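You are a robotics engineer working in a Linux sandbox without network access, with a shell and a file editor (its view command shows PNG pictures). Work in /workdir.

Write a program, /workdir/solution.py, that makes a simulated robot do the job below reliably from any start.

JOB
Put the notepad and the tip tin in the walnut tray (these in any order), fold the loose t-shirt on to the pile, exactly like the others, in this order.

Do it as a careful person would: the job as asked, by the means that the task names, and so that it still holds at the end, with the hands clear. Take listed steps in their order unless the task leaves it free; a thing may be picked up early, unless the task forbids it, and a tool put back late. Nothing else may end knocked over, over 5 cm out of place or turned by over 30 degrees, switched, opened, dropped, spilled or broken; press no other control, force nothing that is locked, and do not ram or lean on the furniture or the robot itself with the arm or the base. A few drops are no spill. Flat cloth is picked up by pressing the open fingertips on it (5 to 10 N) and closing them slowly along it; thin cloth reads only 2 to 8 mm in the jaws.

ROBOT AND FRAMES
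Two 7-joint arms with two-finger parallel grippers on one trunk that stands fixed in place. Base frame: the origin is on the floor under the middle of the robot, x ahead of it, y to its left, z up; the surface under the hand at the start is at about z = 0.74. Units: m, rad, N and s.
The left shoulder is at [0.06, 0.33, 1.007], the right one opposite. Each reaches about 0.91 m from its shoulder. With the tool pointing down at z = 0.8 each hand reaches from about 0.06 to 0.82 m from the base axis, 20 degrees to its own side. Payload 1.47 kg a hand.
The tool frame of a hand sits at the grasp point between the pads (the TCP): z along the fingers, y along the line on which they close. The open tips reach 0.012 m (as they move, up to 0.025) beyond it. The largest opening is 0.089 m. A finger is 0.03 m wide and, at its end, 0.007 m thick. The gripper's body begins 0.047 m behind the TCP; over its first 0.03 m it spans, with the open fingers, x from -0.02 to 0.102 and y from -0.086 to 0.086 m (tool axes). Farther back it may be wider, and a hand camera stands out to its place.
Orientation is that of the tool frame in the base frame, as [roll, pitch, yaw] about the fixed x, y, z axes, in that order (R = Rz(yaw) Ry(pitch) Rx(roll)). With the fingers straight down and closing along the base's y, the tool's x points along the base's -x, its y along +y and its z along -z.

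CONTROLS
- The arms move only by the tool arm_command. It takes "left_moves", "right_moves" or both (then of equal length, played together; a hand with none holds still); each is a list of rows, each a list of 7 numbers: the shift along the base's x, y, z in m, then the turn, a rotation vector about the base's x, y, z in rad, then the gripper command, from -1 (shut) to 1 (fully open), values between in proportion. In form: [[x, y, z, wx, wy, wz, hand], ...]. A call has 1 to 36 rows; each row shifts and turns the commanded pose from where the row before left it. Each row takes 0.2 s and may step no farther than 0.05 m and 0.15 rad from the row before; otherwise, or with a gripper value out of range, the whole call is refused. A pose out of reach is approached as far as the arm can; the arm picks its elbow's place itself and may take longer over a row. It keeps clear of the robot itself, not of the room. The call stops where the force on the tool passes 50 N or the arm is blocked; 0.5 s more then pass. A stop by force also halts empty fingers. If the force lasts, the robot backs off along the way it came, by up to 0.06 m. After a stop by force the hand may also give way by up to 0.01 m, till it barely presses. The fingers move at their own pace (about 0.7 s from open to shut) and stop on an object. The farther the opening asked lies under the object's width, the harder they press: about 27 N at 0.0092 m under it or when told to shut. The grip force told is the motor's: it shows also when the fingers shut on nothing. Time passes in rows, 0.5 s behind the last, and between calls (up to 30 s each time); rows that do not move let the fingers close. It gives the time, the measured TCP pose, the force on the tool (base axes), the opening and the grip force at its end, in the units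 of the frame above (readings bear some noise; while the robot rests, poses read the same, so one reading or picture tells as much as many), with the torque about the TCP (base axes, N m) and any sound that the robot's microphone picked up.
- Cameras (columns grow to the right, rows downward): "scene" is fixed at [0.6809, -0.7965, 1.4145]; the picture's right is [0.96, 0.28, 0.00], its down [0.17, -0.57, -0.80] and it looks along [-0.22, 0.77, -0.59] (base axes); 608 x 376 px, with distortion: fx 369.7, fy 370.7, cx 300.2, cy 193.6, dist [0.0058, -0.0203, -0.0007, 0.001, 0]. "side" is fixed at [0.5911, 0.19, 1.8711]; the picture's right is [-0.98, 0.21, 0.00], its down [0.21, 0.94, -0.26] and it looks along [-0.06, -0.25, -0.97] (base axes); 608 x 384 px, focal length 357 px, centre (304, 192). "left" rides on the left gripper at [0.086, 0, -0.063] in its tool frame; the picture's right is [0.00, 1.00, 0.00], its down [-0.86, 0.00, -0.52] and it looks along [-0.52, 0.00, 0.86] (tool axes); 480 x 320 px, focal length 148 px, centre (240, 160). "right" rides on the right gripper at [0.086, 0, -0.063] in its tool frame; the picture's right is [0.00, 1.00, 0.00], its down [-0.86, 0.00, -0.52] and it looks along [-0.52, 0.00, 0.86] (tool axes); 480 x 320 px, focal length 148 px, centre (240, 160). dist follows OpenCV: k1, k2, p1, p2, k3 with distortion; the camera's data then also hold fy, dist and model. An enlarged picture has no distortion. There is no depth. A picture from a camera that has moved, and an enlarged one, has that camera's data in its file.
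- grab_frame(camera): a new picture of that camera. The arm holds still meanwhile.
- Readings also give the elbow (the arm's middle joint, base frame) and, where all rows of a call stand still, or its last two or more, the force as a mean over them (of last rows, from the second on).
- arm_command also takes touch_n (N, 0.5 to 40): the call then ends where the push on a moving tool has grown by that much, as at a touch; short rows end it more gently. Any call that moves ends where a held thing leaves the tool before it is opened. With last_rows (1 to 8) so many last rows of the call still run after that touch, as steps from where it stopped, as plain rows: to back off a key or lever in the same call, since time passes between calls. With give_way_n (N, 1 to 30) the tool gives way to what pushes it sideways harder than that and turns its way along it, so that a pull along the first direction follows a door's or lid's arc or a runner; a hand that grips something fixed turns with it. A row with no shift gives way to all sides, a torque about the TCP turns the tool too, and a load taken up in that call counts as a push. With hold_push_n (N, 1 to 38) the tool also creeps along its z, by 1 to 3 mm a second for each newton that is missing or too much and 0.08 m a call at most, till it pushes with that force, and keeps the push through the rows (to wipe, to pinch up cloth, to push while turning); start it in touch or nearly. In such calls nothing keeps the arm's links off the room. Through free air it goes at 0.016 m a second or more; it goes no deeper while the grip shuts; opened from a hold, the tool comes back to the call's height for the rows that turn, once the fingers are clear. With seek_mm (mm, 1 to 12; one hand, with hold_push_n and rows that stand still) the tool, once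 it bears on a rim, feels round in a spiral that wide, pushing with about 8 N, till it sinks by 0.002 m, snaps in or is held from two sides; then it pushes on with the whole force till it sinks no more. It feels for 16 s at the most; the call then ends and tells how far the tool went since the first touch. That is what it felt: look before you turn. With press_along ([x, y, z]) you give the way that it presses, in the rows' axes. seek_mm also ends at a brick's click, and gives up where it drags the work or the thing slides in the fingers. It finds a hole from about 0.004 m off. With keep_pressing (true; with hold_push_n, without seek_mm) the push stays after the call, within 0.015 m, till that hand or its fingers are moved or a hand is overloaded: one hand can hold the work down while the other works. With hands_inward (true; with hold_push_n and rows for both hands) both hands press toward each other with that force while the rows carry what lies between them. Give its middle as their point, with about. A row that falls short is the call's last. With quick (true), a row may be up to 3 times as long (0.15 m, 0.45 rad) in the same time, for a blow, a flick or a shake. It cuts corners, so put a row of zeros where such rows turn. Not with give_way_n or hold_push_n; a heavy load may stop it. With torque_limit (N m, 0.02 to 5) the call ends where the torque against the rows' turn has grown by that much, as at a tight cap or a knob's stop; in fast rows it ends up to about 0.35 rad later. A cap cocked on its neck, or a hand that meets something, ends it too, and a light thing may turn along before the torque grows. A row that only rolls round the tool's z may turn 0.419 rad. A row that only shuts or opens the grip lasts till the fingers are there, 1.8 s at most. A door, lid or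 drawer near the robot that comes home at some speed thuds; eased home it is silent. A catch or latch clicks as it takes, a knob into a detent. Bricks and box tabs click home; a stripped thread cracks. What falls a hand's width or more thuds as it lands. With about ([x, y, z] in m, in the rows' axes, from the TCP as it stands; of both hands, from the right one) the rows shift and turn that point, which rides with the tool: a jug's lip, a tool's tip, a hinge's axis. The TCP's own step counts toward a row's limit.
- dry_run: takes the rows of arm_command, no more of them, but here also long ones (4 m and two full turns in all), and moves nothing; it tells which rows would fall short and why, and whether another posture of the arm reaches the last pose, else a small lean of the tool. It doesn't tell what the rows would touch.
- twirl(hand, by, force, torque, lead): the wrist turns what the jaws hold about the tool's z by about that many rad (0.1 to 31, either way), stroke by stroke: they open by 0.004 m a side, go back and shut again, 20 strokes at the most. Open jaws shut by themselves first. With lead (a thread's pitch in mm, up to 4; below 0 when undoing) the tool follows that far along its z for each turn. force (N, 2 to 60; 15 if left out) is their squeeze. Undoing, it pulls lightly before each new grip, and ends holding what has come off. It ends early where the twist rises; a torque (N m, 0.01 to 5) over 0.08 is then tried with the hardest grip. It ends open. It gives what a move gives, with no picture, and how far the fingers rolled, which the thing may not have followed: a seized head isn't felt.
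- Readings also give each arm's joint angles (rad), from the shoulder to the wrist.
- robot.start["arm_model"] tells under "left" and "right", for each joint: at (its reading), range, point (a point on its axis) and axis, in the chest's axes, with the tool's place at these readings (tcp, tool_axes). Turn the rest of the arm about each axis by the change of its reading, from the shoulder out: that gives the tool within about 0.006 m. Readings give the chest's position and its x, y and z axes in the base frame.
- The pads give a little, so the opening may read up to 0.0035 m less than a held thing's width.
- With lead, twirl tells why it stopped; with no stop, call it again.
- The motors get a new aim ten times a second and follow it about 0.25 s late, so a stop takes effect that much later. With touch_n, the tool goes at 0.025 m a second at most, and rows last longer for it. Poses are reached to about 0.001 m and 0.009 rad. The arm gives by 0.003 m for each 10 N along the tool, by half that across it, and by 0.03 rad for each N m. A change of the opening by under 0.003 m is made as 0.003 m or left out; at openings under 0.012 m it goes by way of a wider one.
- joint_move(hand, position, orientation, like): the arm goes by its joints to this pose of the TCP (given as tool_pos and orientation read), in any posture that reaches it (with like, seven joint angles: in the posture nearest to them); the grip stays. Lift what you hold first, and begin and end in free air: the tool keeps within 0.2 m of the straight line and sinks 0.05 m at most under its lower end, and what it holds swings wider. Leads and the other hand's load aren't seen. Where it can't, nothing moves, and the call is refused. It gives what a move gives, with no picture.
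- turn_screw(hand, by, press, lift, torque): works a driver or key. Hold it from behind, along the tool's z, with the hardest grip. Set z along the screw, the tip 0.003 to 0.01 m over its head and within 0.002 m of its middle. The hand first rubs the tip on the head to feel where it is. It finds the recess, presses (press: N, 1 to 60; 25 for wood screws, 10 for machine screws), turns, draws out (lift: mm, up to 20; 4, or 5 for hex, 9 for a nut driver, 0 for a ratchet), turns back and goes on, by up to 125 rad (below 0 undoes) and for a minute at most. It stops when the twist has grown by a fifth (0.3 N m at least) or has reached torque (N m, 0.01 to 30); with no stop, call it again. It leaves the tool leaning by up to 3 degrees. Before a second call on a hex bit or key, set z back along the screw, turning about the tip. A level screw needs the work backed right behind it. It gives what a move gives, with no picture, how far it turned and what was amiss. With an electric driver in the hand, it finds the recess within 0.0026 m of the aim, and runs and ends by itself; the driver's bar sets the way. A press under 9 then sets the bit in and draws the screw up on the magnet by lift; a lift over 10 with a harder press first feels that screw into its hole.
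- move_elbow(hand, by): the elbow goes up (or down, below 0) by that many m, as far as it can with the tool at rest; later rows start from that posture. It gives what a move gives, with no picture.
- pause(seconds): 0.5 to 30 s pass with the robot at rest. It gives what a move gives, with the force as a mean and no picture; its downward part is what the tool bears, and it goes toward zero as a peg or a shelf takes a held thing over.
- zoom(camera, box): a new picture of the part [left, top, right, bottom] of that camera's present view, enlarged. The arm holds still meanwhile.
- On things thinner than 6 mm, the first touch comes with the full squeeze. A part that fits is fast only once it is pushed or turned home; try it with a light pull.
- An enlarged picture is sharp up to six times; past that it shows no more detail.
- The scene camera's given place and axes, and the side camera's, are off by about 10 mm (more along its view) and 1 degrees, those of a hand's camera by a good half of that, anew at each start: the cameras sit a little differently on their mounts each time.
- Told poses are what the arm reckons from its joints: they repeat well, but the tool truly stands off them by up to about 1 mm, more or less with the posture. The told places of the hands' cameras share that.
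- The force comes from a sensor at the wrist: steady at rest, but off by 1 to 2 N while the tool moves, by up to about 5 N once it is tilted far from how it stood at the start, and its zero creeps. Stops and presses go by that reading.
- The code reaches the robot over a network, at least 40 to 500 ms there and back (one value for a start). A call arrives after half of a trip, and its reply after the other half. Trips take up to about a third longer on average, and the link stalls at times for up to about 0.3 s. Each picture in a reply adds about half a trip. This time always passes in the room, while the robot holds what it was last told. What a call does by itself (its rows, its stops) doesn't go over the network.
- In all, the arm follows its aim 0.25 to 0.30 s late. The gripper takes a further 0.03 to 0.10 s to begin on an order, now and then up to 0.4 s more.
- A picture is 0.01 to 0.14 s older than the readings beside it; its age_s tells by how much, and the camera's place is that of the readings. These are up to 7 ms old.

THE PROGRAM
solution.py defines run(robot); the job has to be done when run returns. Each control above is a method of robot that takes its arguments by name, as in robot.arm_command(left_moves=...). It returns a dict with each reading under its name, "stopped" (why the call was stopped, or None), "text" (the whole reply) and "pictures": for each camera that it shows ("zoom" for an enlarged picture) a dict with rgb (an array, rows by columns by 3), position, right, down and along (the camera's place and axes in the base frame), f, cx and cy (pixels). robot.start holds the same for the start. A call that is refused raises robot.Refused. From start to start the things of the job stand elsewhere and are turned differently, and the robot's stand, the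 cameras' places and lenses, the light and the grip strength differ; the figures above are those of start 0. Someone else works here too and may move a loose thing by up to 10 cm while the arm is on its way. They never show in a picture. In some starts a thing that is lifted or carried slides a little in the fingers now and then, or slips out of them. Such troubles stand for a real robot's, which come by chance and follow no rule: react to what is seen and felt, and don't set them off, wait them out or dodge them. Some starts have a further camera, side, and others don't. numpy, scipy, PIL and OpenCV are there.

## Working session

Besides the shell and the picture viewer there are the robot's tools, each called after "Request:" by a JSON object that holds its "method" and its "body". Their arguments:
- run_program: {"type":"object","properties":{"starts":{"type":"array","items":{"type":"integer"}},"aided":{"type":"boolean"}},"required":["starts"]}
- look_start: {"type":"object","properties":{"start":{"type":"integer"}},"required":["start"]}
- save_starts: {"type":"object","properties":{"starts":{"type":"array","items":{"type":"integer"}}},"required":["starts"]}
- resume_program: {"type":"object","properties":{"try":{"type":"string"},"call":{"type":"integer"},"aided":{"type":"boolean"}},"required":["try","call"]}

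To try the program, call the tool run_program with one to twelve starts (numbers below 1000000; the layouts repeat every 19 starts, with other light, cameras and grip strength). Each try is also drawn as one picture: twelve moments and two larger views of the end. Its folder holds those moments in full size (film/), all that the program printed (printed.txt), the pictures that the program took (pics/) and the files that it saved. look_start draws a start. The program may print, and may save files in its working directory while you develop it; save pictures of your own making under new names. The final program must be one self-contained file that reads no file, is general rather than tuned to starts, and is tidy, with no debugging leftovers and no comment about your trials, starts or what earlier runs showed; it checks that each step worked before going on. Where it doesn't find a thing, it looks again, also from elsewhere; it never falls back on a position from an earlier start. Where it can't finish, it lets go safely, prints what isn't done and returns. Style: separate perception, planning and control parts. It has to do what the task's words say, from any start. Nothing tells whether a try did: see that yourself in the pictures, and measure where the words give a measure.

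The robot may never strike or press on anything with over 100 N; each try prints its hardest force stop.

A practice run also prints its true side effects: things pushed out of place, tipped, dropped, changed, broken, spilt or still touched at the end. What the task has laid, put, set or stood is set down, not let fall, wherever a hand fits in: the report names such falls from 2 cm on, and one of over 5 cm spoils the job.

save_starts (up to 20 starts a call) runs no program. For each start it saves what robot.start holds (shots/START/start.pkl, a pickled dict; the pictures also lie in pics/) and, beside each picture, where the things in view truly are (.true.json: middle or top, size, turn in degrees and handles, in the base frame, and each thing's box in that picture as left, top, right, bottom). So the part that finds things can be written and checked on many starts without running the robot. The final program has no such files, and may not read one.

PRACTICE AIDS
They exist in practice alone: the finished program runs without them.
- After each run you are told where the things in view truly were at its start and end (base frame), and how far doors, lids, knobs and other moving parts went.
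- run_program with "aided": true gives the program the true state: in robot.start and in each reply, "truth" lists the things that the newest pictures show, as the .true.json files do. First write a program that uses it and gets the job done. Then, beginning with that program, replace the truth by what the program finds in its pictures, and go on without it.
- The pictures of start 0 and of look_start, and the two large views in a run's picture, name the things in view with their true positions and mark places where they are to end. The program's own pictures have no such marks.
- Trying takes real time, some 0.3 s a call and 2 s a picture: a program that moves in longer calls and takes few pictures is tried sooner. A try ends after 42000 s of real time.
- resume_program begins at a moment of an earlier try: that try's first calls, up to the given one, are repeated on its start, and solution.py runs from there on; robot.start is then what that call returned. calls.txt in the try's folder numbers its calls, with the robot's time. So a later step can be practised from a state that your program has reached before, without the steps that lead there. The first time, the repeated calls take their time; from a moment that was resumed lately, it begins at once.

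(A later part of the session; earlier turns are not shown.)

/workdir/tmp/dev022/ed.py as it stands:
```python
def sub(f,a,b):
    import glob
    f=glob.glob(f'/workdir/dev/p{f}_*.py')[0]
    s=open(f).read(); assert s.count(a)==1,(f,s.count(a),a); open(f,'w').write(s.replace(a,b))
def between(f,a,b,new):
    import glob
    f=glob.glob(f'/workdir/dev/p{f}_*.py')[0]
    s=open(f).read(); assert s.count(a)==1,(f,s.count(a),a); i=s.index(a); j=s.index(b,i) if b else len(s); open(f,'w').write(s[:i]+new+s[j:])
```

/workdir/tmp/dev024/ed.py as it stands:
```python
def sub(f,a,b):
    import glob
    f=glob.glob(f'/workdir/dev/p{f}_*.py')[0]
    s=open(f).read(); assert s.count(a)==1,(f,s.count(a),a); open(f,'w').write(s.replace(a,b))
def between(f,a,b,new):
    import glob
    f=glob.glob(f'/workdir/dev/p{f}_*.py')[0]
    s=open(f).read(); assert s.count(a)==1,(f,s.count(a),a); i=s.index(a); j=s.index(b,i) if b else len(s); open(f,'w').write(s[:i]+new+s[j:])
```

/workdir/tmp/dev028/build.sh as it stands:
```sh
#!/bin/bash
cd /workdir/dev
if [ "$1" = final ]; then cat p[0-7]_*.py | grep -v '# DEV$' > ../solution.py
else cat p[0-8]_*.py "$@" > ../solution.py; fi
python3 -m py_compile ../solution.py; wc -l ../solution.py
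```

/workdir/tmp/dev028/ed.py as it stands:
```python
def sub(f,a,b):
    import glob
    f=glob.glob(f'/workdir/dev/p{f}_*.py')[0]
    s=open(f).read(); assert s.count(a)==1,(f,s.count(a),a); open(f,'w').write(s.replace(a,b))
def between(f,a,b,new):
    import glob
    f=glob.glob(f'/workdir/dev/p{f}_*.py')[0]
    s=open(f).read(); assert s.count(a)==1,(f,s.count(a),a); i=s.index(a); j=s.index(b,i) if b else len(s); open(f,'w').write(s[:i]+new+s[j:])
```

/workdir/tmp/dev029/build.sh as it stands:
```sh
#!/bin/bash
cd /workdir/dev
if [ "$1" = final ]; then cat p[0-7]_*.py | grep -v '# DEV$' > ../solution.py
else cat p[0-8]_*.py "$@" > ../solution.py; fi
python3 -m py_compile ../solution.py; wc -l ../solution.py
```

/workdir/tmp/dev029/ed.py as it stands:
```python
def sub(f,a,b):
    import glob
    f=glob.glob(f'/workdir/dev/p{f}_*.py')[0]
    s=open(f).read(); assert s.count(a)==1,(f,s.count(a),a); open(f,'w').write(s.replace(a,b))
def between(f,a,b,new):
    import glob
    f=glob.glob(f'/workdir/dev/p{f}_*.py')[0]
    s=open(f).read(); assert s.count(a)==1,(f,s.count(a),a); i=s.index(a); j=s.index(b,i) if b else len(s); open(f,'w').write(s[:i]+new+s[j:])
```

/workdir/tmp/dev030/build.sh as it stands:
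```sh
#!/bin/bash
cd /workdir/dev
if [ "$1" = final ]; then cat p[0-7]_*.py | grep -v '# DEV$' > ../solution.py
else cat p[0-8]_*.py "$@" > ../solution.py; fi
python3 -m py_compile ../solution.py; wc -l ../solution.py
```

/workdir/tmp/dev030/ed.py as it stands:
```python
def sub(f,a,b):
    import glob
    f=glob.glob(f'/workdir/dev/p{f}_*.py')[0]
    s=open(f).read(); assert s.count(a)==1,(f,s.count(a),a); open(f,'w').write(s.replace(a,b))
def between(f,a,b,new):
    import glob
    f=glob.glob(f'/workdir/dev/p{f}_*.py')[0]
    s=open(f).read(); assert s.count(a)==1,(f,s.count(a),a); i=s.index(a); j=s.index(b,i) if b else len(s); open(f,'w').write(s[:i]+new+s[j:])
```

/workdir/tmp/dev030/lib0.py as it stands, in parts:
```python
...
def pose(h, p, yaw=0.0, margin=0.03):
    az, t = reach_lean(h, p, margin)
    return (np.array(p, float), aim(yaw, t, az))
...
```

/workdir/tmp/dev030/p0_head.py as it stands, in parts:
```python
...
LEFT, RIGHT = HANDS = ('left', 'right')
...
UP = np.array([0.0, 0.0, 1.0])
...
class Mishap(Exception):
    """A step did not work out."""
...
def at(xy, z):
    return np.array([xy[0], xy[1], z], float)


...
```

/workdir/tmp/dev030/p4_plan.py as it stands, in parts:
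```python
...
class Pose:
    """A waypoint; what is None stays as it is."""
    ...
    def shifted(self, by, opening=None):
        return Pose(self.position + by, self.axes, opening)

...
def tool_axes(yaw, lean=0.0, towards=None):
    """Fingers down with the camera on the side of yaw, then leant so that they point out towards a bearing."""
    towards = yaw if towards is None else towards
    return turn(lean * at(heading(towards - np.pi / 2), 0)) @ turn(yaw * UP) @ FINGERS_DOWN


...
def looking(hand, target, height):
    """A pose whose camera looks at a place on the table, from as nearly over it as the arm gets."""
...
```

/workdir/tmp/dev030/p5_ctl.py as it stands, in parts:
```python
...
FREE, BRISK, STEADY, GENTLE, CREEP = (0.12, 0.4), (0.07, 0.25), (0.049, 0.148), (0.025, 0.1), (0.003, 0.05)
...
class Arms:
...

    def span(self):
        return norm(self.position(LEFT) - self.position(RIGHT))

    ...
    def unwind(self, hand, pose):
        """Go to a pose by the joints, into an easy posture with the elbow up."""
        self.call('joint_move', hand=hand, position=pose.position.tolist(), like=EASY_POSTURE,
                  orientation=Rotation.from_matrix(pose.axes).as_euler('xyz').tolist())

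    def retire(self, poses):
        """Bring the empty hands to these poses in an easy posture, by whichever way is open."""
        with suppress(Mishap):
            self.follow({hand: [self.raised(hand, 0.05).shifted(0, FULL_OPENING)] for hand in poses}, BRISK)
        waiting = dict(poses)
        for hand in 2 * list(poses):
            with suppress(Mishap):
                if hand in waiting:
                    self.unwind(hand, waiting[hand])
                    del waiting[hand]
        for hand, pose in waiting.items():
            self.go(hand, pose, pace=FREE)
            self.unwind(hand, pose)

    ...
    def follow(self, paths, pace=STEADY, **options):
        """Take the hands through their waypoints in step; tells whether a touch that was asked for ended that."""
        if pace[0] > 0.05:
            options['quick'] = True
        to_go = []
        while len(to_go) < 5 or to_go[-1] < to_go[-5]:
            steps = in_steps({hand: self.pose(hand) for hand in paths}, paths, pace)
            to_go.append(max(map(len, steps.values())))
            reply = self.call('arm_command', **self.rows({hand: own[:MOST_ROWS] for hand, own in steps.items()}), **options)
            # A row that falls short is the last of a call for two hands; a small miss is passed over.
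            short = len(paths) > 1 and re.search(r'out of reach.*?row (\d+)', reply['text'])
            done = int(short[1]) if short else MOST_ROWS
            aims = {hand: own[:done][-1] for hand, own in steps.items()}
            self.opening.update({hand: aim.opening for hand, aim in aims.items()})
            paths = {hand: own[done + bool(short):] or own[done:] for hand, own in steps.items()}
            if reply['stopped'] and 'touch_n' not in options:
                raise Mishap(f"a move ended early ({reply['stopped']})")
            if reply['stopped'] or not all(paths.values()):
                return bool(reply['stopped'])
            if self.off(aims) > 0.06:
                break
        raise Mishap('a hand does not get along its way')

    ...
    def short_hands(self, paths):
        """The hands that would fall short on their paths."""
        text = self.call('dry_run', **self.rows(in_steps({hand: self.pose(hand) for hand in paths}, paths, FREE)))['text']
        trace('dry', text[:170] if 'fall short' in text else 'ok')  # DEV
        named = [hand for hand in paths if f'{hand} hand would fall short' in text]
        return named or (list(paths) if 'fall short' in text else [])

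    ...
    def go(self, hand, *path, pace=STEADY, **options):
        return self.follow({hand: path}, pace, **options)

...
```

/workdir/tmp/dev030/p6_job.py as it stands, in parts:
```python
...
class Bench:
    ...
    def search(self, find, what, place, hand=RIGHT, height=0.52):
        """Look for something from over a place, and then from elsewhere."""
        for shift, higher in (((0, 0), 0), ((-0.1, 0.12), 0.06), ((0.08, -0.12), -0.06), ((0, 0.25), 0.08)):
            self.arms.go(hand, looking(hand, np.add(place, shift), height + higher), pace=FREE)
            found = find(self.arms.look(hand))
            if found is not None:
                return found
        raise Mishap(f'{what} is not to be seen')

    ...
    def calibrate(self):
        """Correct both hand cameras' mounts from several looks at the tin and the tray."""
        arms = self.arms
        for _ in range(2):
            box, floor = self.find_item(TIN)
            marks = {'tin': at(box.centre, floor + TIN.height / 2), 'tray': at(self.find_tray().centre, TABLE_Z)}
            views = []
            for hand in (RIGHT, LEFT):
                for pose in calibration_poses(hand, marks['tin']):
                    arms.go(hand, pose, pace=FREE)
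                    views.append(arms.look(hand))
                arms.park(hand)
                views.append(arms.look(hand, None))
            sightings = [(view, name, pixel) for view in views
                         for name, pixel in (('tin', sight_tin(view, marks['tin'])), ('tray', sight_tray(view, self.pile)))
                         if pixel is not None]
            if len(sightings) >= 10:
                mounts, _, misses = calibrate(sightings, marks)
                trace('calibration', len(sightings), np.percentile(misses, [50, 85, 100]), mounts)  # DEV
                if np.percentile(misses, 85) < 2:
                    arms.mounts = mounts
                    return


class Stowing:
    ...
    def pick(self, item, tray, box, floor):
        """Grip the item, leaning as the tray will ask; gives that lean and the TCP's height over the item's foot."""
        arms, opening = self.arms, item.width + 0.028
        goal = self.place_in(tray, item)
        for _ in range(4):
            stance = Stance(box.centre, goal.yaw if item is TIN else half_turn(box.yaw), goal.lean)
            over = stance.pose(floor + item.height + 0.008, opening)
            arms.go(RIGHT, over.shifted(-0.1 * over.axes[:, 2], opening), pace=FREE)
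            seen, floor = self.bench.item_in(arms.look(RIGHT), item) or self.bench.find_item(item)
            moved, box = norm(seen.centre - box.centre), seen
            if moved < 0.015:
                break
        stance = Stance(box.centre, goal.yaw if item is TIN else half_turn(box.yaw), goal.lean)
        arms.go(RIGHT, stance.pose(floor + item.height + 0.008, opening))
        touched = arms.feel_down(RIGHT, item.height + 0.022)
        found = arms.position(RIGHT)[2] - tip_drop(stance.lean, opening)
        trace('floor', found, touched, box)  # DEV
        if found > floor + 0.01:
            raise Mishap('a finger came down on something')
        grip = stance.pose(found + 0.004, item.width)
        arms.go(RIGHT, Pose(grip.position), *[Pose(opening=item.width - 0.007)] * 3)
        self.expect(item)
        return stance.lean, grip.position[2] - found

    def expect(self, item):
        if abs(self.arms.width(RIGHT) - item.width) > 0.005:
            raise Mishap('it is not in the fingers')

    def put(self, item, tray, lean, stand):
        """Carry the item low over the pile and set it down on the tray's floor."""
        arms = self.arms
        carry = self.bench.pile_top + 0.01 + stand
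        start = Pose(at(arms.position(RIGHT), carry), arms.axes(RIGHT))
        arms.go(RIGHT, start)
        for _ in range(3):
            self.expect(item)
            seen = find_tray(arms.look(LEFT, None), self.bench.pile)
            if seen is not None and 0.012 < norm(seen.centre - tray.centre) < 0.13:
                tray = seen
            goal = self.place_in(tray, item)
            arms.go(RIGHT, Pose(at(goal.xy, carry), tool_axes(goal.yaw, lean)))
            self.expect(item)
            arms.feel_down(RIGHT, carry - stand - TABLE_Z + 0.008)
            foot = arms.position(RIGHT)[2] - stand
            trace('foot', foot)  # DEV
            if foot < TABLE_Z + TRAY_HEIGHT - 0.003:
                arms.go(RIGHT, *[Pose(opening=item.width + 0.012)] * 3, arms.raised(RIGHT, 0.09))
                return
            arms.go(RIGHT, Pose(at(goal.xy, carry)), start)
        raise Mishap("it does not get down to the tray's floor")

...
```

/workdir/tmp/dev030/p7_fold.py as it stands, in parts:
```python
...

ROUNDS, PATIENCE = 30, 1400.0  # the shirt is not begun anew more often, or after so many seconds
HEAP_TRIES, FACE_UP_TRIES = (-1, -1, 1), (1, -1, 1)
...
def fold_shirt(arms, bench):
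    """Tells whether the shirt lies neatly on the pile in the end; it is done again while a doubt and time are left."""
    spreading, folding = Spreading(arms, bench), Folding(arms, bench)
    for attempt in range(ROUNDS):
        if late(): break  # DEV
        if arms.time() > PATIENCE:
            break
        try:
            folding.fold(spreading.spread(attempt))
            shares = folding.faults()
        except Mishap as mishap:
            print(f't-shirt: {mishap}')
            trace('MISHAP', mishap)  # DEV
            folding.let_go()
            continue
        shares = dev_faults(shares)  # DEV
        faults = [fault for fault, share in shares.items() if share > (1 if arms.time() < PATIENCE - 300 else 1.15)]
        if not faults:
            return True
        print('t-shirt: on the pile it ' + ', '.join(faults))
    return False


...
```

```bash
cd /workdir; cat dev/p4_plan.py dev/p8_dev.py
```

```text
# ----------------------------------------------------------------------------
# Planning: tool poses within the arms' reach
# ----------------------------------------------------------------------------

FINGERS_DOWN = np.diag([1.0, -1.0, -1.0])
CAMERA_PLACE = np.array([0.086, 0.0, -0.063])
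ALONG_X, ALONG_Y = np.pi / 2, 0.0  # the yaws at which the jaws close along the base's x and y
CROSS_FOLD = 0.365  # from the collar's peaks
CROSS_CARRY_X = 0.51  # nearer in, the left arm winds its first joint up; farther out, it falls short
CROSS_GAP, CROSS_TILT, CROSS_OPENING = 0.15, 0.1, 0.075  # of the hands that hold the strip across its middle
CROSS_SKEW = 0.02  # laying the shirt by its side leaves it sheared by about that much


@dataclass
class Pose:
    """A waypoint; what is None stays as it is."""
    position: np.ndarray = None
    axes: np.ndarray = None
    opening: float = None

    def shifted(self, by, opening=None):
        return Pose(self.position + by, self.axes, opening)

    def step_to(self, other):
        """The shift and the turn that lead to another pose."""
        return np.r_[other.position - self.position, Rotation.from_matrix(other.axes @ self.axes.T).as_rotvec()]


def in_steps(starts, paths, pace):
    """Each hand's poses, row by row, on its way through the waypoints; the hands reach them together."""
    steps, now = {hand: [] for hand in paths}, dict(starts)
    for k in range(max(map(len, paths.values()))):
        goals = {}
        for hand, path in paths.items():
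            given = vars(path[min(k, len(path) - 1)])
            goals[hand] = Pose(**{name: old if given[name] is None else given[name] for name, old in vars(now[hand]).items()})
        legs = {hand: now[hand].step_to(goals[hand]) for hand in paths}
        count = max(1, *(int(np.ceil(max(norm(leg[:3]) / pace[0], norm(leg[3:]) / pace[1]) - 1e-6)) for leg in legs.values()))
        for hand, leg in legs.items():
            steps[hand] += [Pose(now[hand].position + share * leg[:3], turn(share * leg[3:]) @ now[hand].axes, goals[hand].opening)
                            for share in np.arange(1, count + 1) / count]
        now = goals
    return steps


def tool_axes(yaw, lean=0.0, towards=None):
    """Fingers down with the camera on the side of yaw, then leant so that they point out towards a bearing."""
    towards = yaw if towards is None else towards
    return turn(lean * at(heading(towards - np.pi / 2), 0)) @ turn(yaw * UP) @ FINGERS_DOWN


WAITING = Pose(np.array([0.48, -0.36, 1.15]), tool_axes(0, 0.1), FULL_OPENING)  # the right hand, out of the left one's way


def outward(hand, point):
    return bearing(point[:2] - SHOULDER[hand][:2])


def slack(hand, point, axes):
    """How much farther the arm could stretch at this pose."""
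    arm = point - SHOULDER[hand]
    along = arm @ axes[:, 2]
    return ARM_SPAN - np.hypot(norm(arm - along * axes[:, 2]) - WRIST_OFFSET, along - WRIST_LENGTH)


def reach_left(hand, offset, z, reach=0.885):
    """How far the hand gets from its shoulder along one level axis, at an offset along the other."""
    return float(np.sqrt(max(reach ** 2 - offset ** 2 - (z - SHOULDER[hand][2]) ** 2, 0.0)))


def farthest_x(hand, y, z, reach=0.885):
    return SHOULDER[hand][0] + reach_left(hand, y - SHOULDER[hand][1], z, reach)


def clearance(hand, point, axes):
    """How much nearer the wrist could come to the other arm's foot."""
    return norm((point - WRIST_LENGTH * axes[:, 2] - SHOULDER[OTHER[hand]])[:2]) - WRIST_CLEARANCE


def carrying(hand, point, yaw, spare=0.025):
    """A pose in the air that leans away from the shoulder no more than the reach and the other arm ask."""
    point = np.array(point, float)
    choices = [tool_axes(yaw, lean, outward(hand, point)) for lean in np.arange(0, 2.3, 0.05)]
    return Pose(point, max(choices, key=lambda axes: min(slack(hand, point, axes) - spare, clearance(hand, point, axes), 0)))


def tip_drop(lean, opening):
    """How far the fingertips lie under the TCP."""
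    beyond = np.interp(opening, (0.035, 0.05, 0.07, 0.089), (0.025, 0.023, 0.019, 0.012))
    return float(beyond * np.cos(lean) + 0.015 * abs(np.sin(lean)))


@dataclass
class Stance:
    """How a hand stands on a surface, with both fingertips equally low."""
    xy: np.ndarray
    yaw: float
    lean: float

    def pose(self, surface, opening):
        return Pose(at(self.xy, surface + tip_drop(self.lean, opening)), tool_axes(self.yaw, self.lean), opening)

    def moved(self, ahead):
        return Stance(self.xy + ahead * heading(self.yaw), self.yaw, self.lean)

    def drawn_back(self, hand):
        """The stance on the same place with the wrist nearer to its own shoulder."""
        return Stance(self.xy, self.yaw + np.clip(outward(hand, self.xy) - self.yaw, -0.15, 0.15), min(self.lean + 0.15, 1.0))


def stance_at(hand, xy, yaw, most_turn=0.9, least_lean=0.0, most_lean=1.0):
    """The stance nearest to upright at that yaw (or its opposite) which reaches the place, or None."""
    yaw = outward(hand, xy) + half_turn(yaw - outward(hand, xy))
    crossing = xy[1] * (1 if hand == RIGHT else -1)
    if crossing > 0.2:
        least_lean = np.clip(np.interp(crossing, (0.2, 0.4), (0.0, 0.3)), least_lean, most_lean)
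    options = [(lean + 0.8 * abs(turn), lean, yaw + turn) for lean in np.arange(least_lean, most_lean + 0.01, 0.05)
               for turn in np.linspace(-most_turn, most_turn, 2 * int(most_turn / 0.1 + 0.5) + 1)]
    for _, lean, turned in sorted(options):
        point, axes = at(xy, TABLE_Z + 0.04), tool_axes(turned, lean)
        if slack(hand, point, axes) > 0.01 and clearance(hand, point, axes) > 0:
            return Stance(np.array(xy, float), turned, lean)
    return None


def looking(hand, target, height):
    """A pose whose camera looks at a place on the table, from as nearly over it as the arm gets."""
    home = SHOULDER[hand][:2] + (0.3, 0)
    over = np.array([target[0], min(target[1], 0.12) if hand == RIGHT else max(target[1], -0.12)])
    for share in np.arange(1, -0.01, -0.05):
        eye = at(home + share * (over - home), TABLE_Z + height)
        sight = unit(at(target, TABLE_Z) - eye)
        axes = tool_axes(0, np.arccos(-sight[2]), bearing(sight)) @ FINGERS_DOWN @ tool_axes(0, 0.25)
        if slack(hand, eye - axes @ CAMERA_PLACE, axes) > 0.02:
            break
    return Pose(eye - axes @ CAMERA_PLACE, axes, FULL_OPENING)


def calibration_poses(hand, target):
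    """Poses that show a landmark from several sides, distances and rolls."""
    towards, poses = outward(hand, target), []
    for lean, distance, roll in ((0.6, 0.5, 0.0), (0.4, 0.36, 0.9), (0.4, 0.36, -0.9), (0.8, 0.24, 0.0)):
        axes = tool_axes(towards + roll, lean, towards)
        poses.append(Pose(target - axes[:, 2] * distance, axes))
    return poses


def paths_of(waypoints, yaws, spare=0.025):
    """Each hand's way through its points, carrying at its yaw."""
    return {hand: [carrying(hand, point, yaws[hand], spare) for point in points] for hand, points in waypoints.items()}


def diagonal_ends(near, y, tray):
    """How far out the right and the left hand lay the stretched diagonal, so that it passes the tray by."""
    for back in np.arange(0, 0.16, 0.01):
        right = min(near + 0.47 - back, farthest_x(RIGHT, y, TABLE_Z + 0.06))
        left = min(near + 0.47 + min(back, 0.08), farthest_x(LEFT, y + 0.78, TABLE_Z + 0.06))
        gaps = tray.beyond(np.linspace((right, y), (left, y + 0.78), 40))
        if gaps[0] > 0.05 and gaps.min() > 0.02:
            break
    return (right, left) if back else (min(right, left),) * 2


def side_lay(near, y, length, reach):
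    """Both hands' points for laying down, towards the robot, the shirt that hangs by its side."""
    def point(hand, x, height):
        own_y = y if hand == RIGHT else y + length
        return min(x, farthest_x(hand, own_y, TABLE_Z + height, reach)), own_y, TABLE_Z + height

    start = min(point(RIGHT, near + 0.525, 0.43)[0], point(LEFT, near + 0.525, 0.48)[0])
    way = start - max(start - 0.455, near - 0.02)
    # (share of the way, the right hand's height, how much farther on and higher the left one is)
    steps = ((0, 0.55, 0, 0.05), (0, 0.43, 0, 0.05), (0.43, 0.23, 0.02, 0.04), (0.93, 0.053, 0.04, 0.015), (1, 0.043, 0.045, 0))
    return {RIGHT: [point(RIGHT, start - share * way, z) for share, z, _, _ in steps],
            LEFT: [point(LEFT, start - share * way - on, z + dz) for share, z, on, dz in steps]}


def cross_stances(strip, shift=(0.0, 0.0)):
    """Where the hands, leaning apart, pinch the strip across its middle if it were shifted by so much, or None."""
    to_fold, yaw = strip.length - CROSS_FOLD, strip.axis.yaw - np.pi / 2
    (near,), (far,) = strip.sides([to_fold])
    middle = strip.axis.point(-to_fold, (near - far) / 2) + shift
    half = CROSS_GAP / 2 * heading(yaw - CROSS_SKEW)
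    left = stance_at(LEFT, middle + half, yaw, 0.5, -0.3, 0.2)
    right = left and stance_at(RIGHT, middle - half, yaw, 0.5, max(left.lean, 0) + 0.25, 0.55)
    return right and {LEFT: left, RIGHT: right}


def pile_lay(pile, top, start, out, hanging):
    """The steps that bring the doubled strip over the pile's far end (two) and lay it towards the robot."""
    angle, end = pile.yaw + np.pi / 2, 0.17 - hanging
    steps = ((out, hanging + 0.038, 1), (min(out, 0.22), hanging + 0.008, 1), (end + 0.057, 0.06, 0.5), (end, 0.02, 0))
    return ([(at((start + pile.point(0.1)) / 2 - (0, 0.07), top + hanging + 0.053), angle - 0.2, CROSS_TILT)]
            + [(at(pile.point(ahead), top + z), angle, share * CROSS_TILT) for ahead, z, share in steps])


@dataclass
class CrossHold:
    """Both hands' fingertips on the line across the strip's middle, as they pinched it."""
    stances: dict
    gap: float
    hanging: float  # how much of the collar's half is left outside the fingers

    @property
    def middle(self):
        return (self.stances[LEFT].xy + self.stances[RIGHT].xy) / 2

    @property
    def angle(self):
        return bearing(self.stances[LEFT].xy - self.stances[RIGHT].xy)

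    def pose(self, hand, middle, angle, tilt, pitch):
        """The fingers pitch about the line and tilt towards each other, which keeps the hanging sides from flaring."""
        stance, line, inward = self.stances[hand], at(heading(angle), 0), 1 if hand == RIGHT else -1
        change = turn(inward * tilt * np.cross(line, UP)) @ turn(pitch * line) @ turn((angle - self.angle) * UP)
        return Pose(middle - inward * self.gap / 2 * line + change @ UP * tip_drop(0, 0), change @ tool_axes(stance.yaw, stance.lean))

    def poses(self, step):
        """Both hands' poses, pitched alike and no more than the reach asks; unlike pitches would pleat the cloth."""
        choices = ({hand: self.pose(hand, *step, pitch) for hand in HANDS} for pitch in sorted(np.arange(-1.8, 1.85, 0.1), key=abs))
        return max(choices, key=lambda poses: min(0.025, *(slack(hand, pose.position, pose.axes) for hand, pose in poses.items())))

    def lift(self, top, hurry):
        """The steps that raise the strip till it hangs doubled; the more hurry, the sooner it moves to the right."""
        y = self.middle[1]
        return [(at(self.middle, TABLE_Z + 0.085), self.angle, 0),
                (at((CROSS_CARRY_X, min(y - 0.05, 0.22) - hurry), 1.025), self.angle + 0.1, CROSS_TILT / 2),
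                (at((CROSS_CARRY_X, min(y - 0.13, 0.13) - hurry), top + self.hanging + 0.053), self.angle + 0.5, CROSS_TILT)]

    def paths(self, steps):
        """Both hands' ways for steps of (the line's middle, its angle, the tilt)."""
        poses = [self.poses(step) for step in steps]
        return {hand: [both[hand] for both in poses] for hand in HANDS}


def tip_to_take(cloth, free, near):
    """The most pointed end of the cloth near a place, and the bearing from there into the cloth."""
    share, inward = cloth.tips()
    places = cloth.outline + 0.02 * inward
    cost = share + 0.5 * np.linalg.norm(places - near, axis=1)
    usable = sample(free, places) & (np.linalg.norm(places - SHOULDER[LEFT][:2], axis=1) < 0.84)
    if not usable.any():
        raise Mishap('it is out of reach')
    best = np.argmin(np.where(usable, cost, np.inf))
    return places[best], bearing(inward[best])




LIMIT=5200; LAYS=2
def late(f=1): return time.time()-T0>LIMIT*f
import time, pickle
np.set_printoptions(precision=3, suppress=True, linewidth=250, legacy='1.25')
LOG = open('log.txt', 'w'); T0 = time.time(); COUNT = [0, 0]
def trace(*a):
    import re
    print('   ', re.sub(r'(\d\.\d{4})\d+', r'\1', ' '.join(map(str, a))).replace('array', '').replace('\n', ''), file=LOG, flush=True)
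def trace_call(arms, control, r):
    COUNT[0] += 1
    if control in ('zoom', 'grab_frame'): return
    odd = [l[:200] for l in r['text'].split('\n') if 'reach' in l or 'sound' in l]
    st = r['stopped'] or ''
    print(f"{COUNT[0]} [{time.time()-T0:.0f}s t={r.get('t')}]", 'touch' if 'as was asked' in st else st, *odd,
          *[f"| {np.round(arms.position(h),3).tolist()} w{arms.width(h):.4f} f{arms.readings[h+'_ft_force']} j{np.round(arms.readings[h+'_joint angles'],1).tolist()}" for h in HANDS], file=LOG, flush=True)
def truth(arms):
    return next((t for t in arms.readings.get('truth') or [] if t['name'] == 'staff t-shirt'), None)
def keep(job, tag, view, cloth):
    COUNT[1] += 1
    trace('KEEP', COUNT[1], tag, 'call', COUNT[0], truth(job.arms))
    pickle.dump(dict(tag=tag, hand=view.hand, picture=dict(view.picture), mounts=job.arms.mounts, pile=vars(job.bench.pile), table=vars(job.bench.table), truth=job.arms.readings.get('truth'), call=COUNT[0]), open(f'k{COUNT[1]:02d}_{tag}.pkl', 'wb'))
def trace_shirt(job, s):
    if s: trace('shirt', s.origin, s.frame.T, 'logo', s.logo_share(), 'flat', s.lies_flat(), 'collar %.2f far shoulder %.2f far side %.2f hem %.2f' % (s.shows(COLLAR), s.shows(shoulder_part(FAR, 0.2)), s.shows(side_part(FAR)), s.shows(HEM & (abs(ACROSS) < 0.12))))

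PILES={0:(.45,-.175),1:(.509,-.306),2:(.565,-.29),3:(.62,-.256),4:(.505,-.294),5:(.397,-.263),6:(.515,-.289),7:(.515,-.204),8:(.62,-.17),9:(.448,-.211),10:(.457,-.308),11:(.46,-.275),12:(.413,-.241),13:(.409,-.299),14:(.509,.013),15:(.414,-.197),16:(.462,-.286),17:(.42,.038),18:(.504,-.234)}
START={}
def variant(robot):
    START.update(robot.start)
def dev_layout(bench):
    START['layout']=min(PILES,key=lambda k:norm(np.subtract(PILES[k],bench.pile.centre)))
def snap(job,tag):
    pics={}; truths=[]
    for cam in ('scene','side'):
        p=START['pictures'].get(cam)
        if p is None: continue
        q=np.array([at(c,0.8) for c in Box(job.bench.pile.centre,(0.46,0.42),job.bench.pile.yaw).corners()])-p['position']
        uv=np.stack([q@p['right'],q@p['down']],-1)/(q@p['along'])[:,None]*p['f']+(p['cx'],p['cy'])
        h,w=np.shape(p['rgb'])[:2]; box=[int(v) for v in np.clip(np.r_[uv.min(0),uv.max(0)],0,(w,h,w,h))]
        try: pics[cam]=dict(job.arms.call('zoom',camera=cam,box=box)['pictures']['zoom']); truths+=job.arms.readings.get('truth') or []
        except Mishap as e: trace(e)
    job.arms.readings['truth']=truths
    COUNT[1]+=1; trace('SNAP',COUNT[1],tag,'call',COUNT[0],truth(job.arms))
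    pickle.dump(dict(tag=tag,pics=pics,truth=truths,pile=vars(job.bench.pile)),open(f's{COUNT[1]:02d}.pkl','wb'))
DONE=[0]
def dev_top(job):
    p=job.arms.call('grab_frame',camera='scene')['pictures']['scene']; t=truth(job.arms)
    COUNT[1]+=1; trace('TOP',COUNT[1],'call',COUNT[0],t and (np.array(t['own_corners'])-job.arms.position(LEFT)).round(3).tolist())
def dev_before(arms,bench):
    job=ShirtWork(arms,bench); keep(job,'before',arms.look(RIGHT),None)
def dev_hang(job):
    p=job.arms.call('grab_frame',camera='scene')['pictures']['scene']
    COUNT[1]+=1; trace('HANG',COUNT[1],'call',COUNT[0],truth(job.arms))
    pickle.dump(dict(pic=dict(p),truth=job.arms.readings.get('truth'),pile=vars(job.bench.pile)),open(f'h{COUNT[1]:02d}.pkl','wb'))
def dev_after(job,view):
    keep(job,'after',view,None); snap(job,'after')
def dev_faults(shares):
    trace('FAULTS',{k:round(float(v),2) for k,v in shares.items()})
    DONE[0]+=1
    return dict(shares,**({'forced redo':2} if DONE[0]<LAYS and not late(0.8) else {}))
```

```bash
cd /workdir; ls; ls tries 2>/dev/null | tail -5; cat dev/lg.sh; ls -d */030* 2>/dev/null
```

```text
__pycache__
dev
pics
runs
shots
solution.py
start0
tmp
#!/bin/bash
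# lg.sh RUN START : compact log (J=1 keeps the joints)
if [ -z "$J" ]; then X='s/ j\[[^]]*\]//g;'; fi
sed -E "$X"'s/ f\[[^]]*\]//g; s/out of reach, approached as far as the arm can/SHORT/g; s/(KEEP|SNAP) ([0-9]+ [a-z0-9]+ call [0-9]+).*/\1 \2/; s/\[[0-9]+s (t=[0-9.]+)\]/\1/; s/, /,/g' /workdir/runs/$1_start$2/log.txt | grep -v 't=None'
runs/030_start101
runs/030_start104
runs/030_start106
runs/030_start107
runs/030_start109
runs/030_start110
runs/030_start112
runs/030_start113
runs/030_start128
runs/030_start97
runs/030_start98
runs/030_start99
```

```bash
cd /workdir; for r in 029 030; do for d in runs/${r}_start*; do grep -H "out of reach" $d/log.txt | grep -v "dry" | sed -E 's/ f\[[^]]*\]//g; s/ j\[[^]]*\]//g; s/out of reach, approached as far as the arm can/SHORT/; s/runs\///; s/\/log.txt//; s/, /,/g' | cut -c1-260; done; done | head -70
```

```text
029_start76:15 [21s t=20.5]  right hand SHORT: row 3 (row 3: joint 2,4 at its end (1 is at the shoulder); short by 0.011 m and 0.052 rad) | [0.36,0.33,1.3] w0.0888 | [0.326,-0.259,0.976] w0.0888
029_start81:15 [19s t=19.3]  right hand SHORT: row 3 (row 3: joint 2,4 at its end (1 is at the shoulder); short by 0.035 m and 0.192 rad) | [0.36,0.33,1.3] w0.0888 | [0.279,-0.312,0.999] w0.0888
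029_start86:15 [26s t=26.5]  right hand SHORT: row 3 (row 3: joint 2,4 at its end (1 is at the shoulder); short by 0.013 m and 0.07 rad) | [0.36,0.33,1.3] w0.0889 | [0.331,-0.336,0.977] w0.0889
029_start89:15 [25s t=24.7]  right hand SHORT: row 3 (row 3: joint 4 at its end (1 is at the shoulder); short by 0.032 m and 0.192 rad) | [0.36,0.33,1.3] w0.0888 | [0.295,-0.333,0.997] w0.0888
029_start90:    MISHAP the cloth is out of reach
029_start92:15 [22s t=20.4]  right hand SHORT: row 3 (row 3: joint 4 at its end (1 is at the shoulder); short by 0.008 m and 0.052 rad) | [0.36,0.33,1.3] w0.0888 | [0.343,-0.321,0.973] w0.0888
030_start104:15 [20s t=24.2]  right hand SHORT: row 3 (row 3: joint 2,4 at its end (1 is at the shoulder); short by 0.013 m and 0.07 rad) | [0.36,0.33,1.3] w0.0888 | [0.326,-0.284,0.978] w0.0888
030_start106:15 [17s t=23.2]  right hand SHORT: row 3 (row 3: the arm would meet the robot's body; short by 0.021 m and 0.122 rad) | [0.36,0.33,1.3] w0.0888 | [0.35,-0.319,0.986] w0.0888
030_start107:15 [17s t=19.4]  right hand SHORT: row 3 (row 3: the arm would meet the robot's body; short by 0.031 m and 0.175 rad) | [0.36,0.33,1.3] w0.0888 | [0.302,-0.295,0.996] w0.0888
030_start110:15 [16s t=20.8]  right hand SHORT: row 3 (row 3: joint 4 at its end (1 is at the shoulder); short by 0.032 m and 0.192 rad) | [0.36,0.33,1.3] w0.0887 | [0.295,-0.27,0.997] w0.0887
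030_start112:117 [2392s t=188.3]  right hand SHORT: row 1 (row 1: the arm would meet the other arm; short by 0.024 m and 0.0 rad) | [0.184,0.867,0.932] w0.0888 | [0.221,0.263,0.898] w0.0888
030_start97:175 [4596s t=292.3]  left hand SHORT: row 6 (row 6: the arm is stretched; short by 0.0 m and 0.0 rad) | [0.7,-0.232,0.81] w0.0074 | [0.48,-0.359,1.151] w0.0889
030_start98:75 [99s t=104.5]  right hand SHORT: row 7 (row 7: joint 1 at its end (1 is at the shoulder); short by 0.046 m and 0.035 rad) | [0.361,0.33,1.3] w0.0888 | [0.817,-0.241,0.819] w0.0552
030_start98:77 [104s t=107.2]  right hand SHORT: row 1 (row 1: joint 1 at its end (1 is at the shoulder); short by 0.044 m and 0.0 rad) | [0.361,0.33,1.3] w0.0888 | [0.819,-0.242,0.81] w0.0552
030_start98:79 [108s t=108.8]  right hand SHORT: row 1 (row 1: joint 1 at its end (1 is at the shoulder); short by 0.045 m and 0.035 rad) | [0.361,0.33,1.3] w0.0888 | [0.819,-0.242,0.81] w0.0552
030_start98:81 [113s t=110.9]  right hand SHORT: row 1 (row 1: joint 1 at its end (1 is at the shoulder); short by 0.044 m and 0.0 rad) | [0.361,0.329,1.3] w0.0888 | [0.82,-0.243,0.809] w0.0552
030_start98:83 [115s t=112.2]  right hand SHORT: row 1 (row 1: joint 1 at its end (1 is at the shoulder); short by 0.044 m and 0.035 rad) | [0.361,0.33,1.3] w0.0888 | [0.821,-0.241,0.809] w0.0552
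030_start98:85 [118s t=114.7]  right hand SHORT: row 1 (row 1: joint 1 at its end (1 is at the shoulder); short by 0.044 m and 0.0 rad) | [0.361,0.33,1.3] w0.0888 | [0.821,-0.242,0.809] w0.0552
030_start98:87 [124s t=117.7]  right hand SHORT: row 5 (row 5: joint 1 at its end (1 is at the shoulder); short by 0.023 m and 0.0 rad) | [0.361,0.33,1.3] w0.0888 | [0.819,-0.242,0.853] w0.0672
030_start98:153 [1099s t=218.7]  right hand SHORT: row 5 (row 5: the arm is stretched; short by 0.0 m and 0.0 rad) | [0.578,0.619,1.131] w0.0032 | [0.759,0.147,0.769] w0.0108
```

```bash
cd /workdir; J=1 dev/lg.sh 030 98 | sed -n 20,75p | sed -E 's/\| \[0.36[^|]*\|/|/' | cut -c1-220; cat tmp/j1.py
```

```text
34 t=40.4  | [0.673,-0.244,1.176] w0.0888 j[0.1,0.4,0.1,1.0,-0.1,1.5,0.2]
    tip tin Box(centre=([ 0.664,-0.285]),size=(0.05,0.048),yaw=1.5707) 0.78 Box(centre=([ 0.913,-0.289]),size=(0.126,0.198),yaw=0.0)
36 t=43.8  | [0.596,-0.285,0.922] w0.0780 j[-0.1,0.1,-0.0,2.3,-1.5,-0.1,1.4]
38 t=45.3  | [0.667,-0.286,0.846] w0.0780 j[-0.2,0.5,0.2,2.0,-2.1,0.0,2.0]
39 t=49.6 touch | [0.665,-0.287,0.799] w0.0780 j[-0.3,0.6,0.3,1.9,-2.3,0.1,2.2]
    floor 0.7770 True Box(centre=([ 0.666,-0.287]),size=(0.0466,0.0466),yaw=2.3561)
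40 t=52.2  | [0.666,-0.286,0.808] w0.0492 j[-0.3,0.5,0.3,1.9,-2.3,0.1,2.2]
41 t=53.3  | [0.666,-0.286,0.82] w0.0492 j[-0.3,0.5,0.3,1.9,-2.2,0.1,2.1]
43 t=54.9 stopped in row 4 (right hand): the held thing left the tool; the commanded pose is now the measured one | [0.796,-0.313,0.819] w0.0428 j[-0.2,0.8,0.2,1.6,-1.2,0.1,1.0]
44 t=57.1  | [0.796,-0.313,0.92] w0.0548 j[-0.4,0.7,0.5,1.6,-1.0,0.2,0.7]
45 t=59.8  | [0.36,-0.33,1.299] w0.0544 j[0.0,-0.7,-0.0,1.9,-0.0,1.5,0.0]
46 t=61.4  | [0.713,-0.243,1.176] w0.0888 j[0.1,0.5,0.1,0.9,-0.1,1.4,0.2]
48 t=62.8  | [0.674,-0.244,1.175] w0.0884 j[0.1,0.4,0.1,1.0,-0.1,1.5,0.2]
    tip tin Box(centre=([ 0.704,-0.297]),size=(0.05,0.048),yaw=1.5707) 0.78 Box(centre=([ 0.908,-0.287]),size=(0.1239,0.1939),yaw=0.0)
50 t=64.8  | [0.639,-0.298,0.922] w0.0776 j[0.1,0.2,-0.1,2.3,-0.4,-0.0,0.5]
52 t=66.3  | [0.705,-0.297,0.846] w0.0776 j[0.1,0.5,-0.2,2.1,-0.4,-0.1,0.5]
53 t=70.7 touch | [0.705,-0.297,0.799] w0.0776 j[0.2,0.6,-0.3,2.1,-0.4,-0.3,0.5]
    floor 0.7771 True Box(centre=([ 0.705,-0.298]),size=(0.048,0.046),yaw=1.5707)
54 t=72.5  | [0.704,-0.299,0.808] w0.0496 j[0.2,0.6,-0.2,2.1,-0.4,-0.2,0.5]
55 t=73.4  | [0.705,-0.298,0.821] w0.0496 j[0.2,0.6,-0.2,2.1,-0.4,-0.2,0.5]
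57 t=75.4  | [0.908,-0.337,0.822] w0.0496 j[-0.1,1.2,0.2,0.8,-0.4,0.4,0.2]
58 t=80.1 touch | [0.908,-0.337,0.772] w0.0496 j[-0.1,1.4,0.2,0.8,-0.3,0.3,0.2]
    foot 0.7410
59 t=82.1  | [0.908,-0.337,0.862] w0.0624 j[-0.1,1.2,0.2,0.9,-0.3,0.4,0.1]
60 t=84.4  | [0.715,-0.242,1.17] w0.0884 j[-0.0,0.5,0.3,0.9,-0.2,1.4,0.2]
62 t=86.3  | [0.672,-0.243,1.178] w0.0884 j[-0.0,0.4,0.3,1.0,-0.2,1.5,0.2]
    tip tin Box(centre=([ 0.906,-0.337]),size=(0.05,0.048),yaw=1.5707) 0.74 Box(centre=([ 0.911,-0.288]),size=(0.126,0.196),yaw=0.0)
64 t=87.5  | [0.713,-0.242,1.174] w0.0884 j[-0.0,0.5,0.3,0.9,-0.2,1.4,0.2]
66 t=88.8  | [0.673,-0.244,1.177] w0.0884 j[-0.0,0.4,0.3,1.0,-0.2,1.5,0.2]
    notepad Box(centre=([ 0.549,-0.219]),size=(0.0841,0.0556),yaw=0.3217) 0.78 Box(centre=([ 0.909,-0.288]),size=(0.1259,0.1959),yaw=0.0)
68 t=92.6  | [0.485,-0.24,0.899] w0.0836 j[1.2,-0.3,-0.8,2.8,0.7,-0.3,-0.8]
70 t=95.1  | [0.546,-0.22,0.824] w0.0836 j[2.4,-0.5,-2.1,2.6,0.5,-0.6,-0.7]
71 t=97.9 touch | [0.546,-0.22,0.8] w0.0836 j[2.5,-0.6,-2.2,2.6,0.5,-0.7,-0.8]
    floor 0.7794 True Box(centre=([ 0.547,-0.219]),size=(0.0828,0.0537),yaw=0.3217)
72 t=100.2  | [0.548,-0.219,0.81] w0.0552 j[2.5,-0.6,-2.1,2.6,0.5,-0.6,-0.8]
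73 t=101.1  | [0.548,-0.219,0.82] w0.0552 j[2.4,-0.5,-2.1,2.6,0.5,-0.6,-0.8]
75 t=104.5  right hand SHORT: row 7 (row 7: joint 1 at its end (1 is at the shoulder); short by 0.046 m and 0.035 rad) | [0.817,-0.241,0.819] w0.0552 j[3.0,-1.4,-1.8,0.6,1.4,-0.9,-2.6]
76 t=106.4 touch | [0.818,-0.241,0.81] w0.0552 j[3.0,-1.5,-1.8,0.6,1.4,-0.9,-2.6]
    foot 0.7793
77 t=107.2  right hand SHORT: row 1 (row 1: joint 1 at its end (1 is at the shoulder); short by 0.044 m and 0.0 rad) | [0.819,-0.242,0.81] w0.0552 j[3.1,-1.5,-1.8,0.5,1.5,-0.9,-2.6]
79 t=108.8  right hand SHORT: row 1 (row 1: joint 1 at its end (1 is at the shoulder); short by 0.045 m and 0.035 rad) | [0.819,-0.242,0.81] w0.0552 j[3.1,-1.5,-1.8,0.6,1.4,-0.9,-2.6]
80 t=109.9 touch | [0.82,-0.242,0.809] w0.0552 j[3.1,-1.5,-1.8,0.5,1.5,-0.9,-2.6]
    foot 0.7786
81 t=110.9  right hand SHORT: row 1 (row 1: joint 1 at its end (1 is at the shoulder); short by 0.044 m and 0.0 rad) | [0.82,-0.243,0.809] w0.0552 j[3.1,-1.5,-1.8,0.6,1.4,-0.9,-2.6]
83 t=112.2  right hand SHORT: row 1 (row 1: joint 1 at its end (1 is at the shoulder); short by 0.044 m and 0.035 rad) | [0.821,-0.241,0.809] w0.0552 j[3.1,-1.5,-1.8,0.5,1.4,-0.9,-2.6]
84 t=113.3 touch | [0.821,-0.242,0.809] w0.0552 j[3.1,-1.5,-1.8,0.5,1.5,-0.9,-2.6]
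    foot 0.7784
85 t=114.7  right hand SHORT: row 1 (row 1: joint 1 at its end (1 is at the shoulder); short by 0.044 m and 0.0 rad) | [0.821,-0.242,0.809] w0.0552 j[3.1,-1.5,-1.8,0.6,1.4,-0.9,-2.6]
86 t=115.8 touch | [0.822,-0.243,0.808] w0.0552 j[3.1,-1.5,-1.8,0.6,1.4,-0.9,-2.6]
87 t=117.7  right hand SHORT: row 5 (row 5: joint 1 at its end (1 is at the shoulder); short by 0.023 m and 0.0 rad) | [0.819,-0.242,0.853] w0.0672 j[3.1,-1.4,-1.7,0.5,1.5,-0.9,-2.7]
88 t=123.8  | [0.36,-0.33,1.3] w0.0672 j[0.0,-0.7,-0.0,1.8,-0.0,1.5,0.0]
89 t=125.4  | [0.712,-0.244,1.176] w0.0888 j[0.1,0.5,0.1,0.9,-0.1,1.4,0.2]
91 t=126.7  | [0.674,-0.243,1.175] w0.0888 j[0.1,0.4,0.1,1.0,-0.1,1.5,0.2]
    notepad Box(centre=([ 0.843,-0.25 ]),size=(0.0872,0.0586),yaw=0.0906) 0.74 Box(centre=([ 0.906,-0.287]),size=(0.128,0.194),yaw=0.0)
93 t=128.4  | [0.778,-0.255,0.864] w0.0828 j[0.1,0.7,-0.0,1.8,-0.2,-0.1,0.2]
95 t=130.1  | [0.837,-0.254,0.777] w0.0828 j[0.1,1.0,0.0,1.4,-0.2,-0.0,0.2]
import re,sys,glob
for run in sys.argv[1:]:
  for d in sorted(glob.glob(f'/workdir/runs/{run}_start*')):
    stage='items'; worst={}
    for l in open(d+'/log.txt'):
        if l.startswith('    '):
            w=l.split()[0]
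            if w in('tip','TRY','diagonal','shoulder','side','tuck','cross','gap','FAULTS','MISHAP') and 'tin' not in l: stage=w
            continue
        js=re.findall(r' j(\[[^]]*\])',l)
        for h,j in zip('LR',js):
            j=eval(j)
            for k in (0,2,4,6):
                if abs(j[k])>(1.6 if k==0 else 2.9): worst[f'{stage}:{h}{k+1}']=max(worst.get(f'{stage}:{h}{k+1}',0),abs(j[k]))
    print(d[14:],worst)
```

```bash
cd /workdir; cat > tmp/edF.py <<'EOF'
import sys; sys.path.insert(0,'/workdir/dev')
from ed import *
sub(5,"""            # A row that falls short is the last of a call for two hands; a small miss is passed over.
            short = len(paths) > 1 and re.search(""","""            # A row that falls short is the last of its call; a small miss is passed over.
            short = re.search(""")
sub(5,"""    def span(self):""","""    def wound_up(self, hand):
        \"\"\"Whether the first joint has turned so far that the arm can't reach out any more.\"\"\"
        return abs(self.readings[hand + '_joint angles'][0]) > 1.5

    def span(self):""")
sub(6,"""            self.arms.go(hand, looking(hand, np.add(place, shift), height + higher), pace=FREE)
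            found""","""            with suppress(Mishap):
                self.arms.go(hand, looking(hand, np.add(place, shift), height + higher), pace=FREE)
            found""")
sub(6,"""                    arms.go(hand, pose, pace=FREE)
                    views""","""                    with suppress(Mishap):
                        arms.go(hand, pose, pace=FREE)
                    views""")
sub(6,"""        arms.go(RIGHT, stance.pose(floor + item.height + 0.008, opening))
        touched""","""        over = stance.pose(floor + item.height + 0.008, opening)
        arms.go(RIGHT, over)
        if arms.wound_up(RIGHT):
            arms.go(RIGHT, over.shifted(0.1 * UP))
            arms.unwind(RIGHT, over.shifted(0.1 * UP))
            arms.go(RIGHT, over)
        touched""")
sub(6,"""            arms.go(RIGHT, Pose(at(goal.xy, carry), tool_axes(goal.yaw, lean)))
            self.expect(item)
""","""            over = Pose(at(goal.xy, carry), tool_axes(goal.yaw, lean))
            if arms.short_hands({RIGHT: [over]}) and arms.wound_up(RIGHT):
                raise Mishap('the arm does not get to the tray')
            arms.go(RIGHT, over)
            self.expect(item)
""")
sub(7,"ROUNDS, PATIENCE = 30, 1400.0  # the shirt is not begun anew more often, or after so many seconds","ROUNDS, PATIENCE = 30, 1700.0  # the shirt is not begun anew more often, or after so many seconds\nSTRICT_TIME = 1100.0  # after so many seconds a fault that only just exceeds its limit is let pass")
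sub(7,"PATIENCE - 300","STRICT_TIME")
EOF
python3 tmp/edF.py; python3 tmp/j1.py 028 029 030 | grep items
```

```text
028_start60 {'items:R7': 3.0}
028_start65 {'items:L1': 1.9, 'items:R1': 2.8}
028_start71 {'items:R1': 2.5}
029_start84 {'items:R1': 2.9, 'items:R3': 3.1, 'gap:R7': 3.1}
029_start90 {'items:R1': 2.5}
030_start109 {'items:R1': 2.5}
030_start128 {'items:R1': 2.5}
030_start98 {'items:R1': 3.1, 'gap:L7': 3.1, 'gap:R1': 1.8}
```

```bash
cd /workdir; python3 - <<'EOF'
import sys; sys.path.insert(0,'/workdir/dev')
from ed import *
sub(6,"if arms.short_hands({RIGHT: [over]}) and arms.wound_up(RIGHT):","if arms.wound_up(RIGHT) and arms.short_hands({RIGHT: [over]}):")
EOF
echo 'LIMIT=0' > tmp/items_only.py; dev/build.sh /workdir/tmp/items_only.py
```

```text
1705 ../solution.py
```

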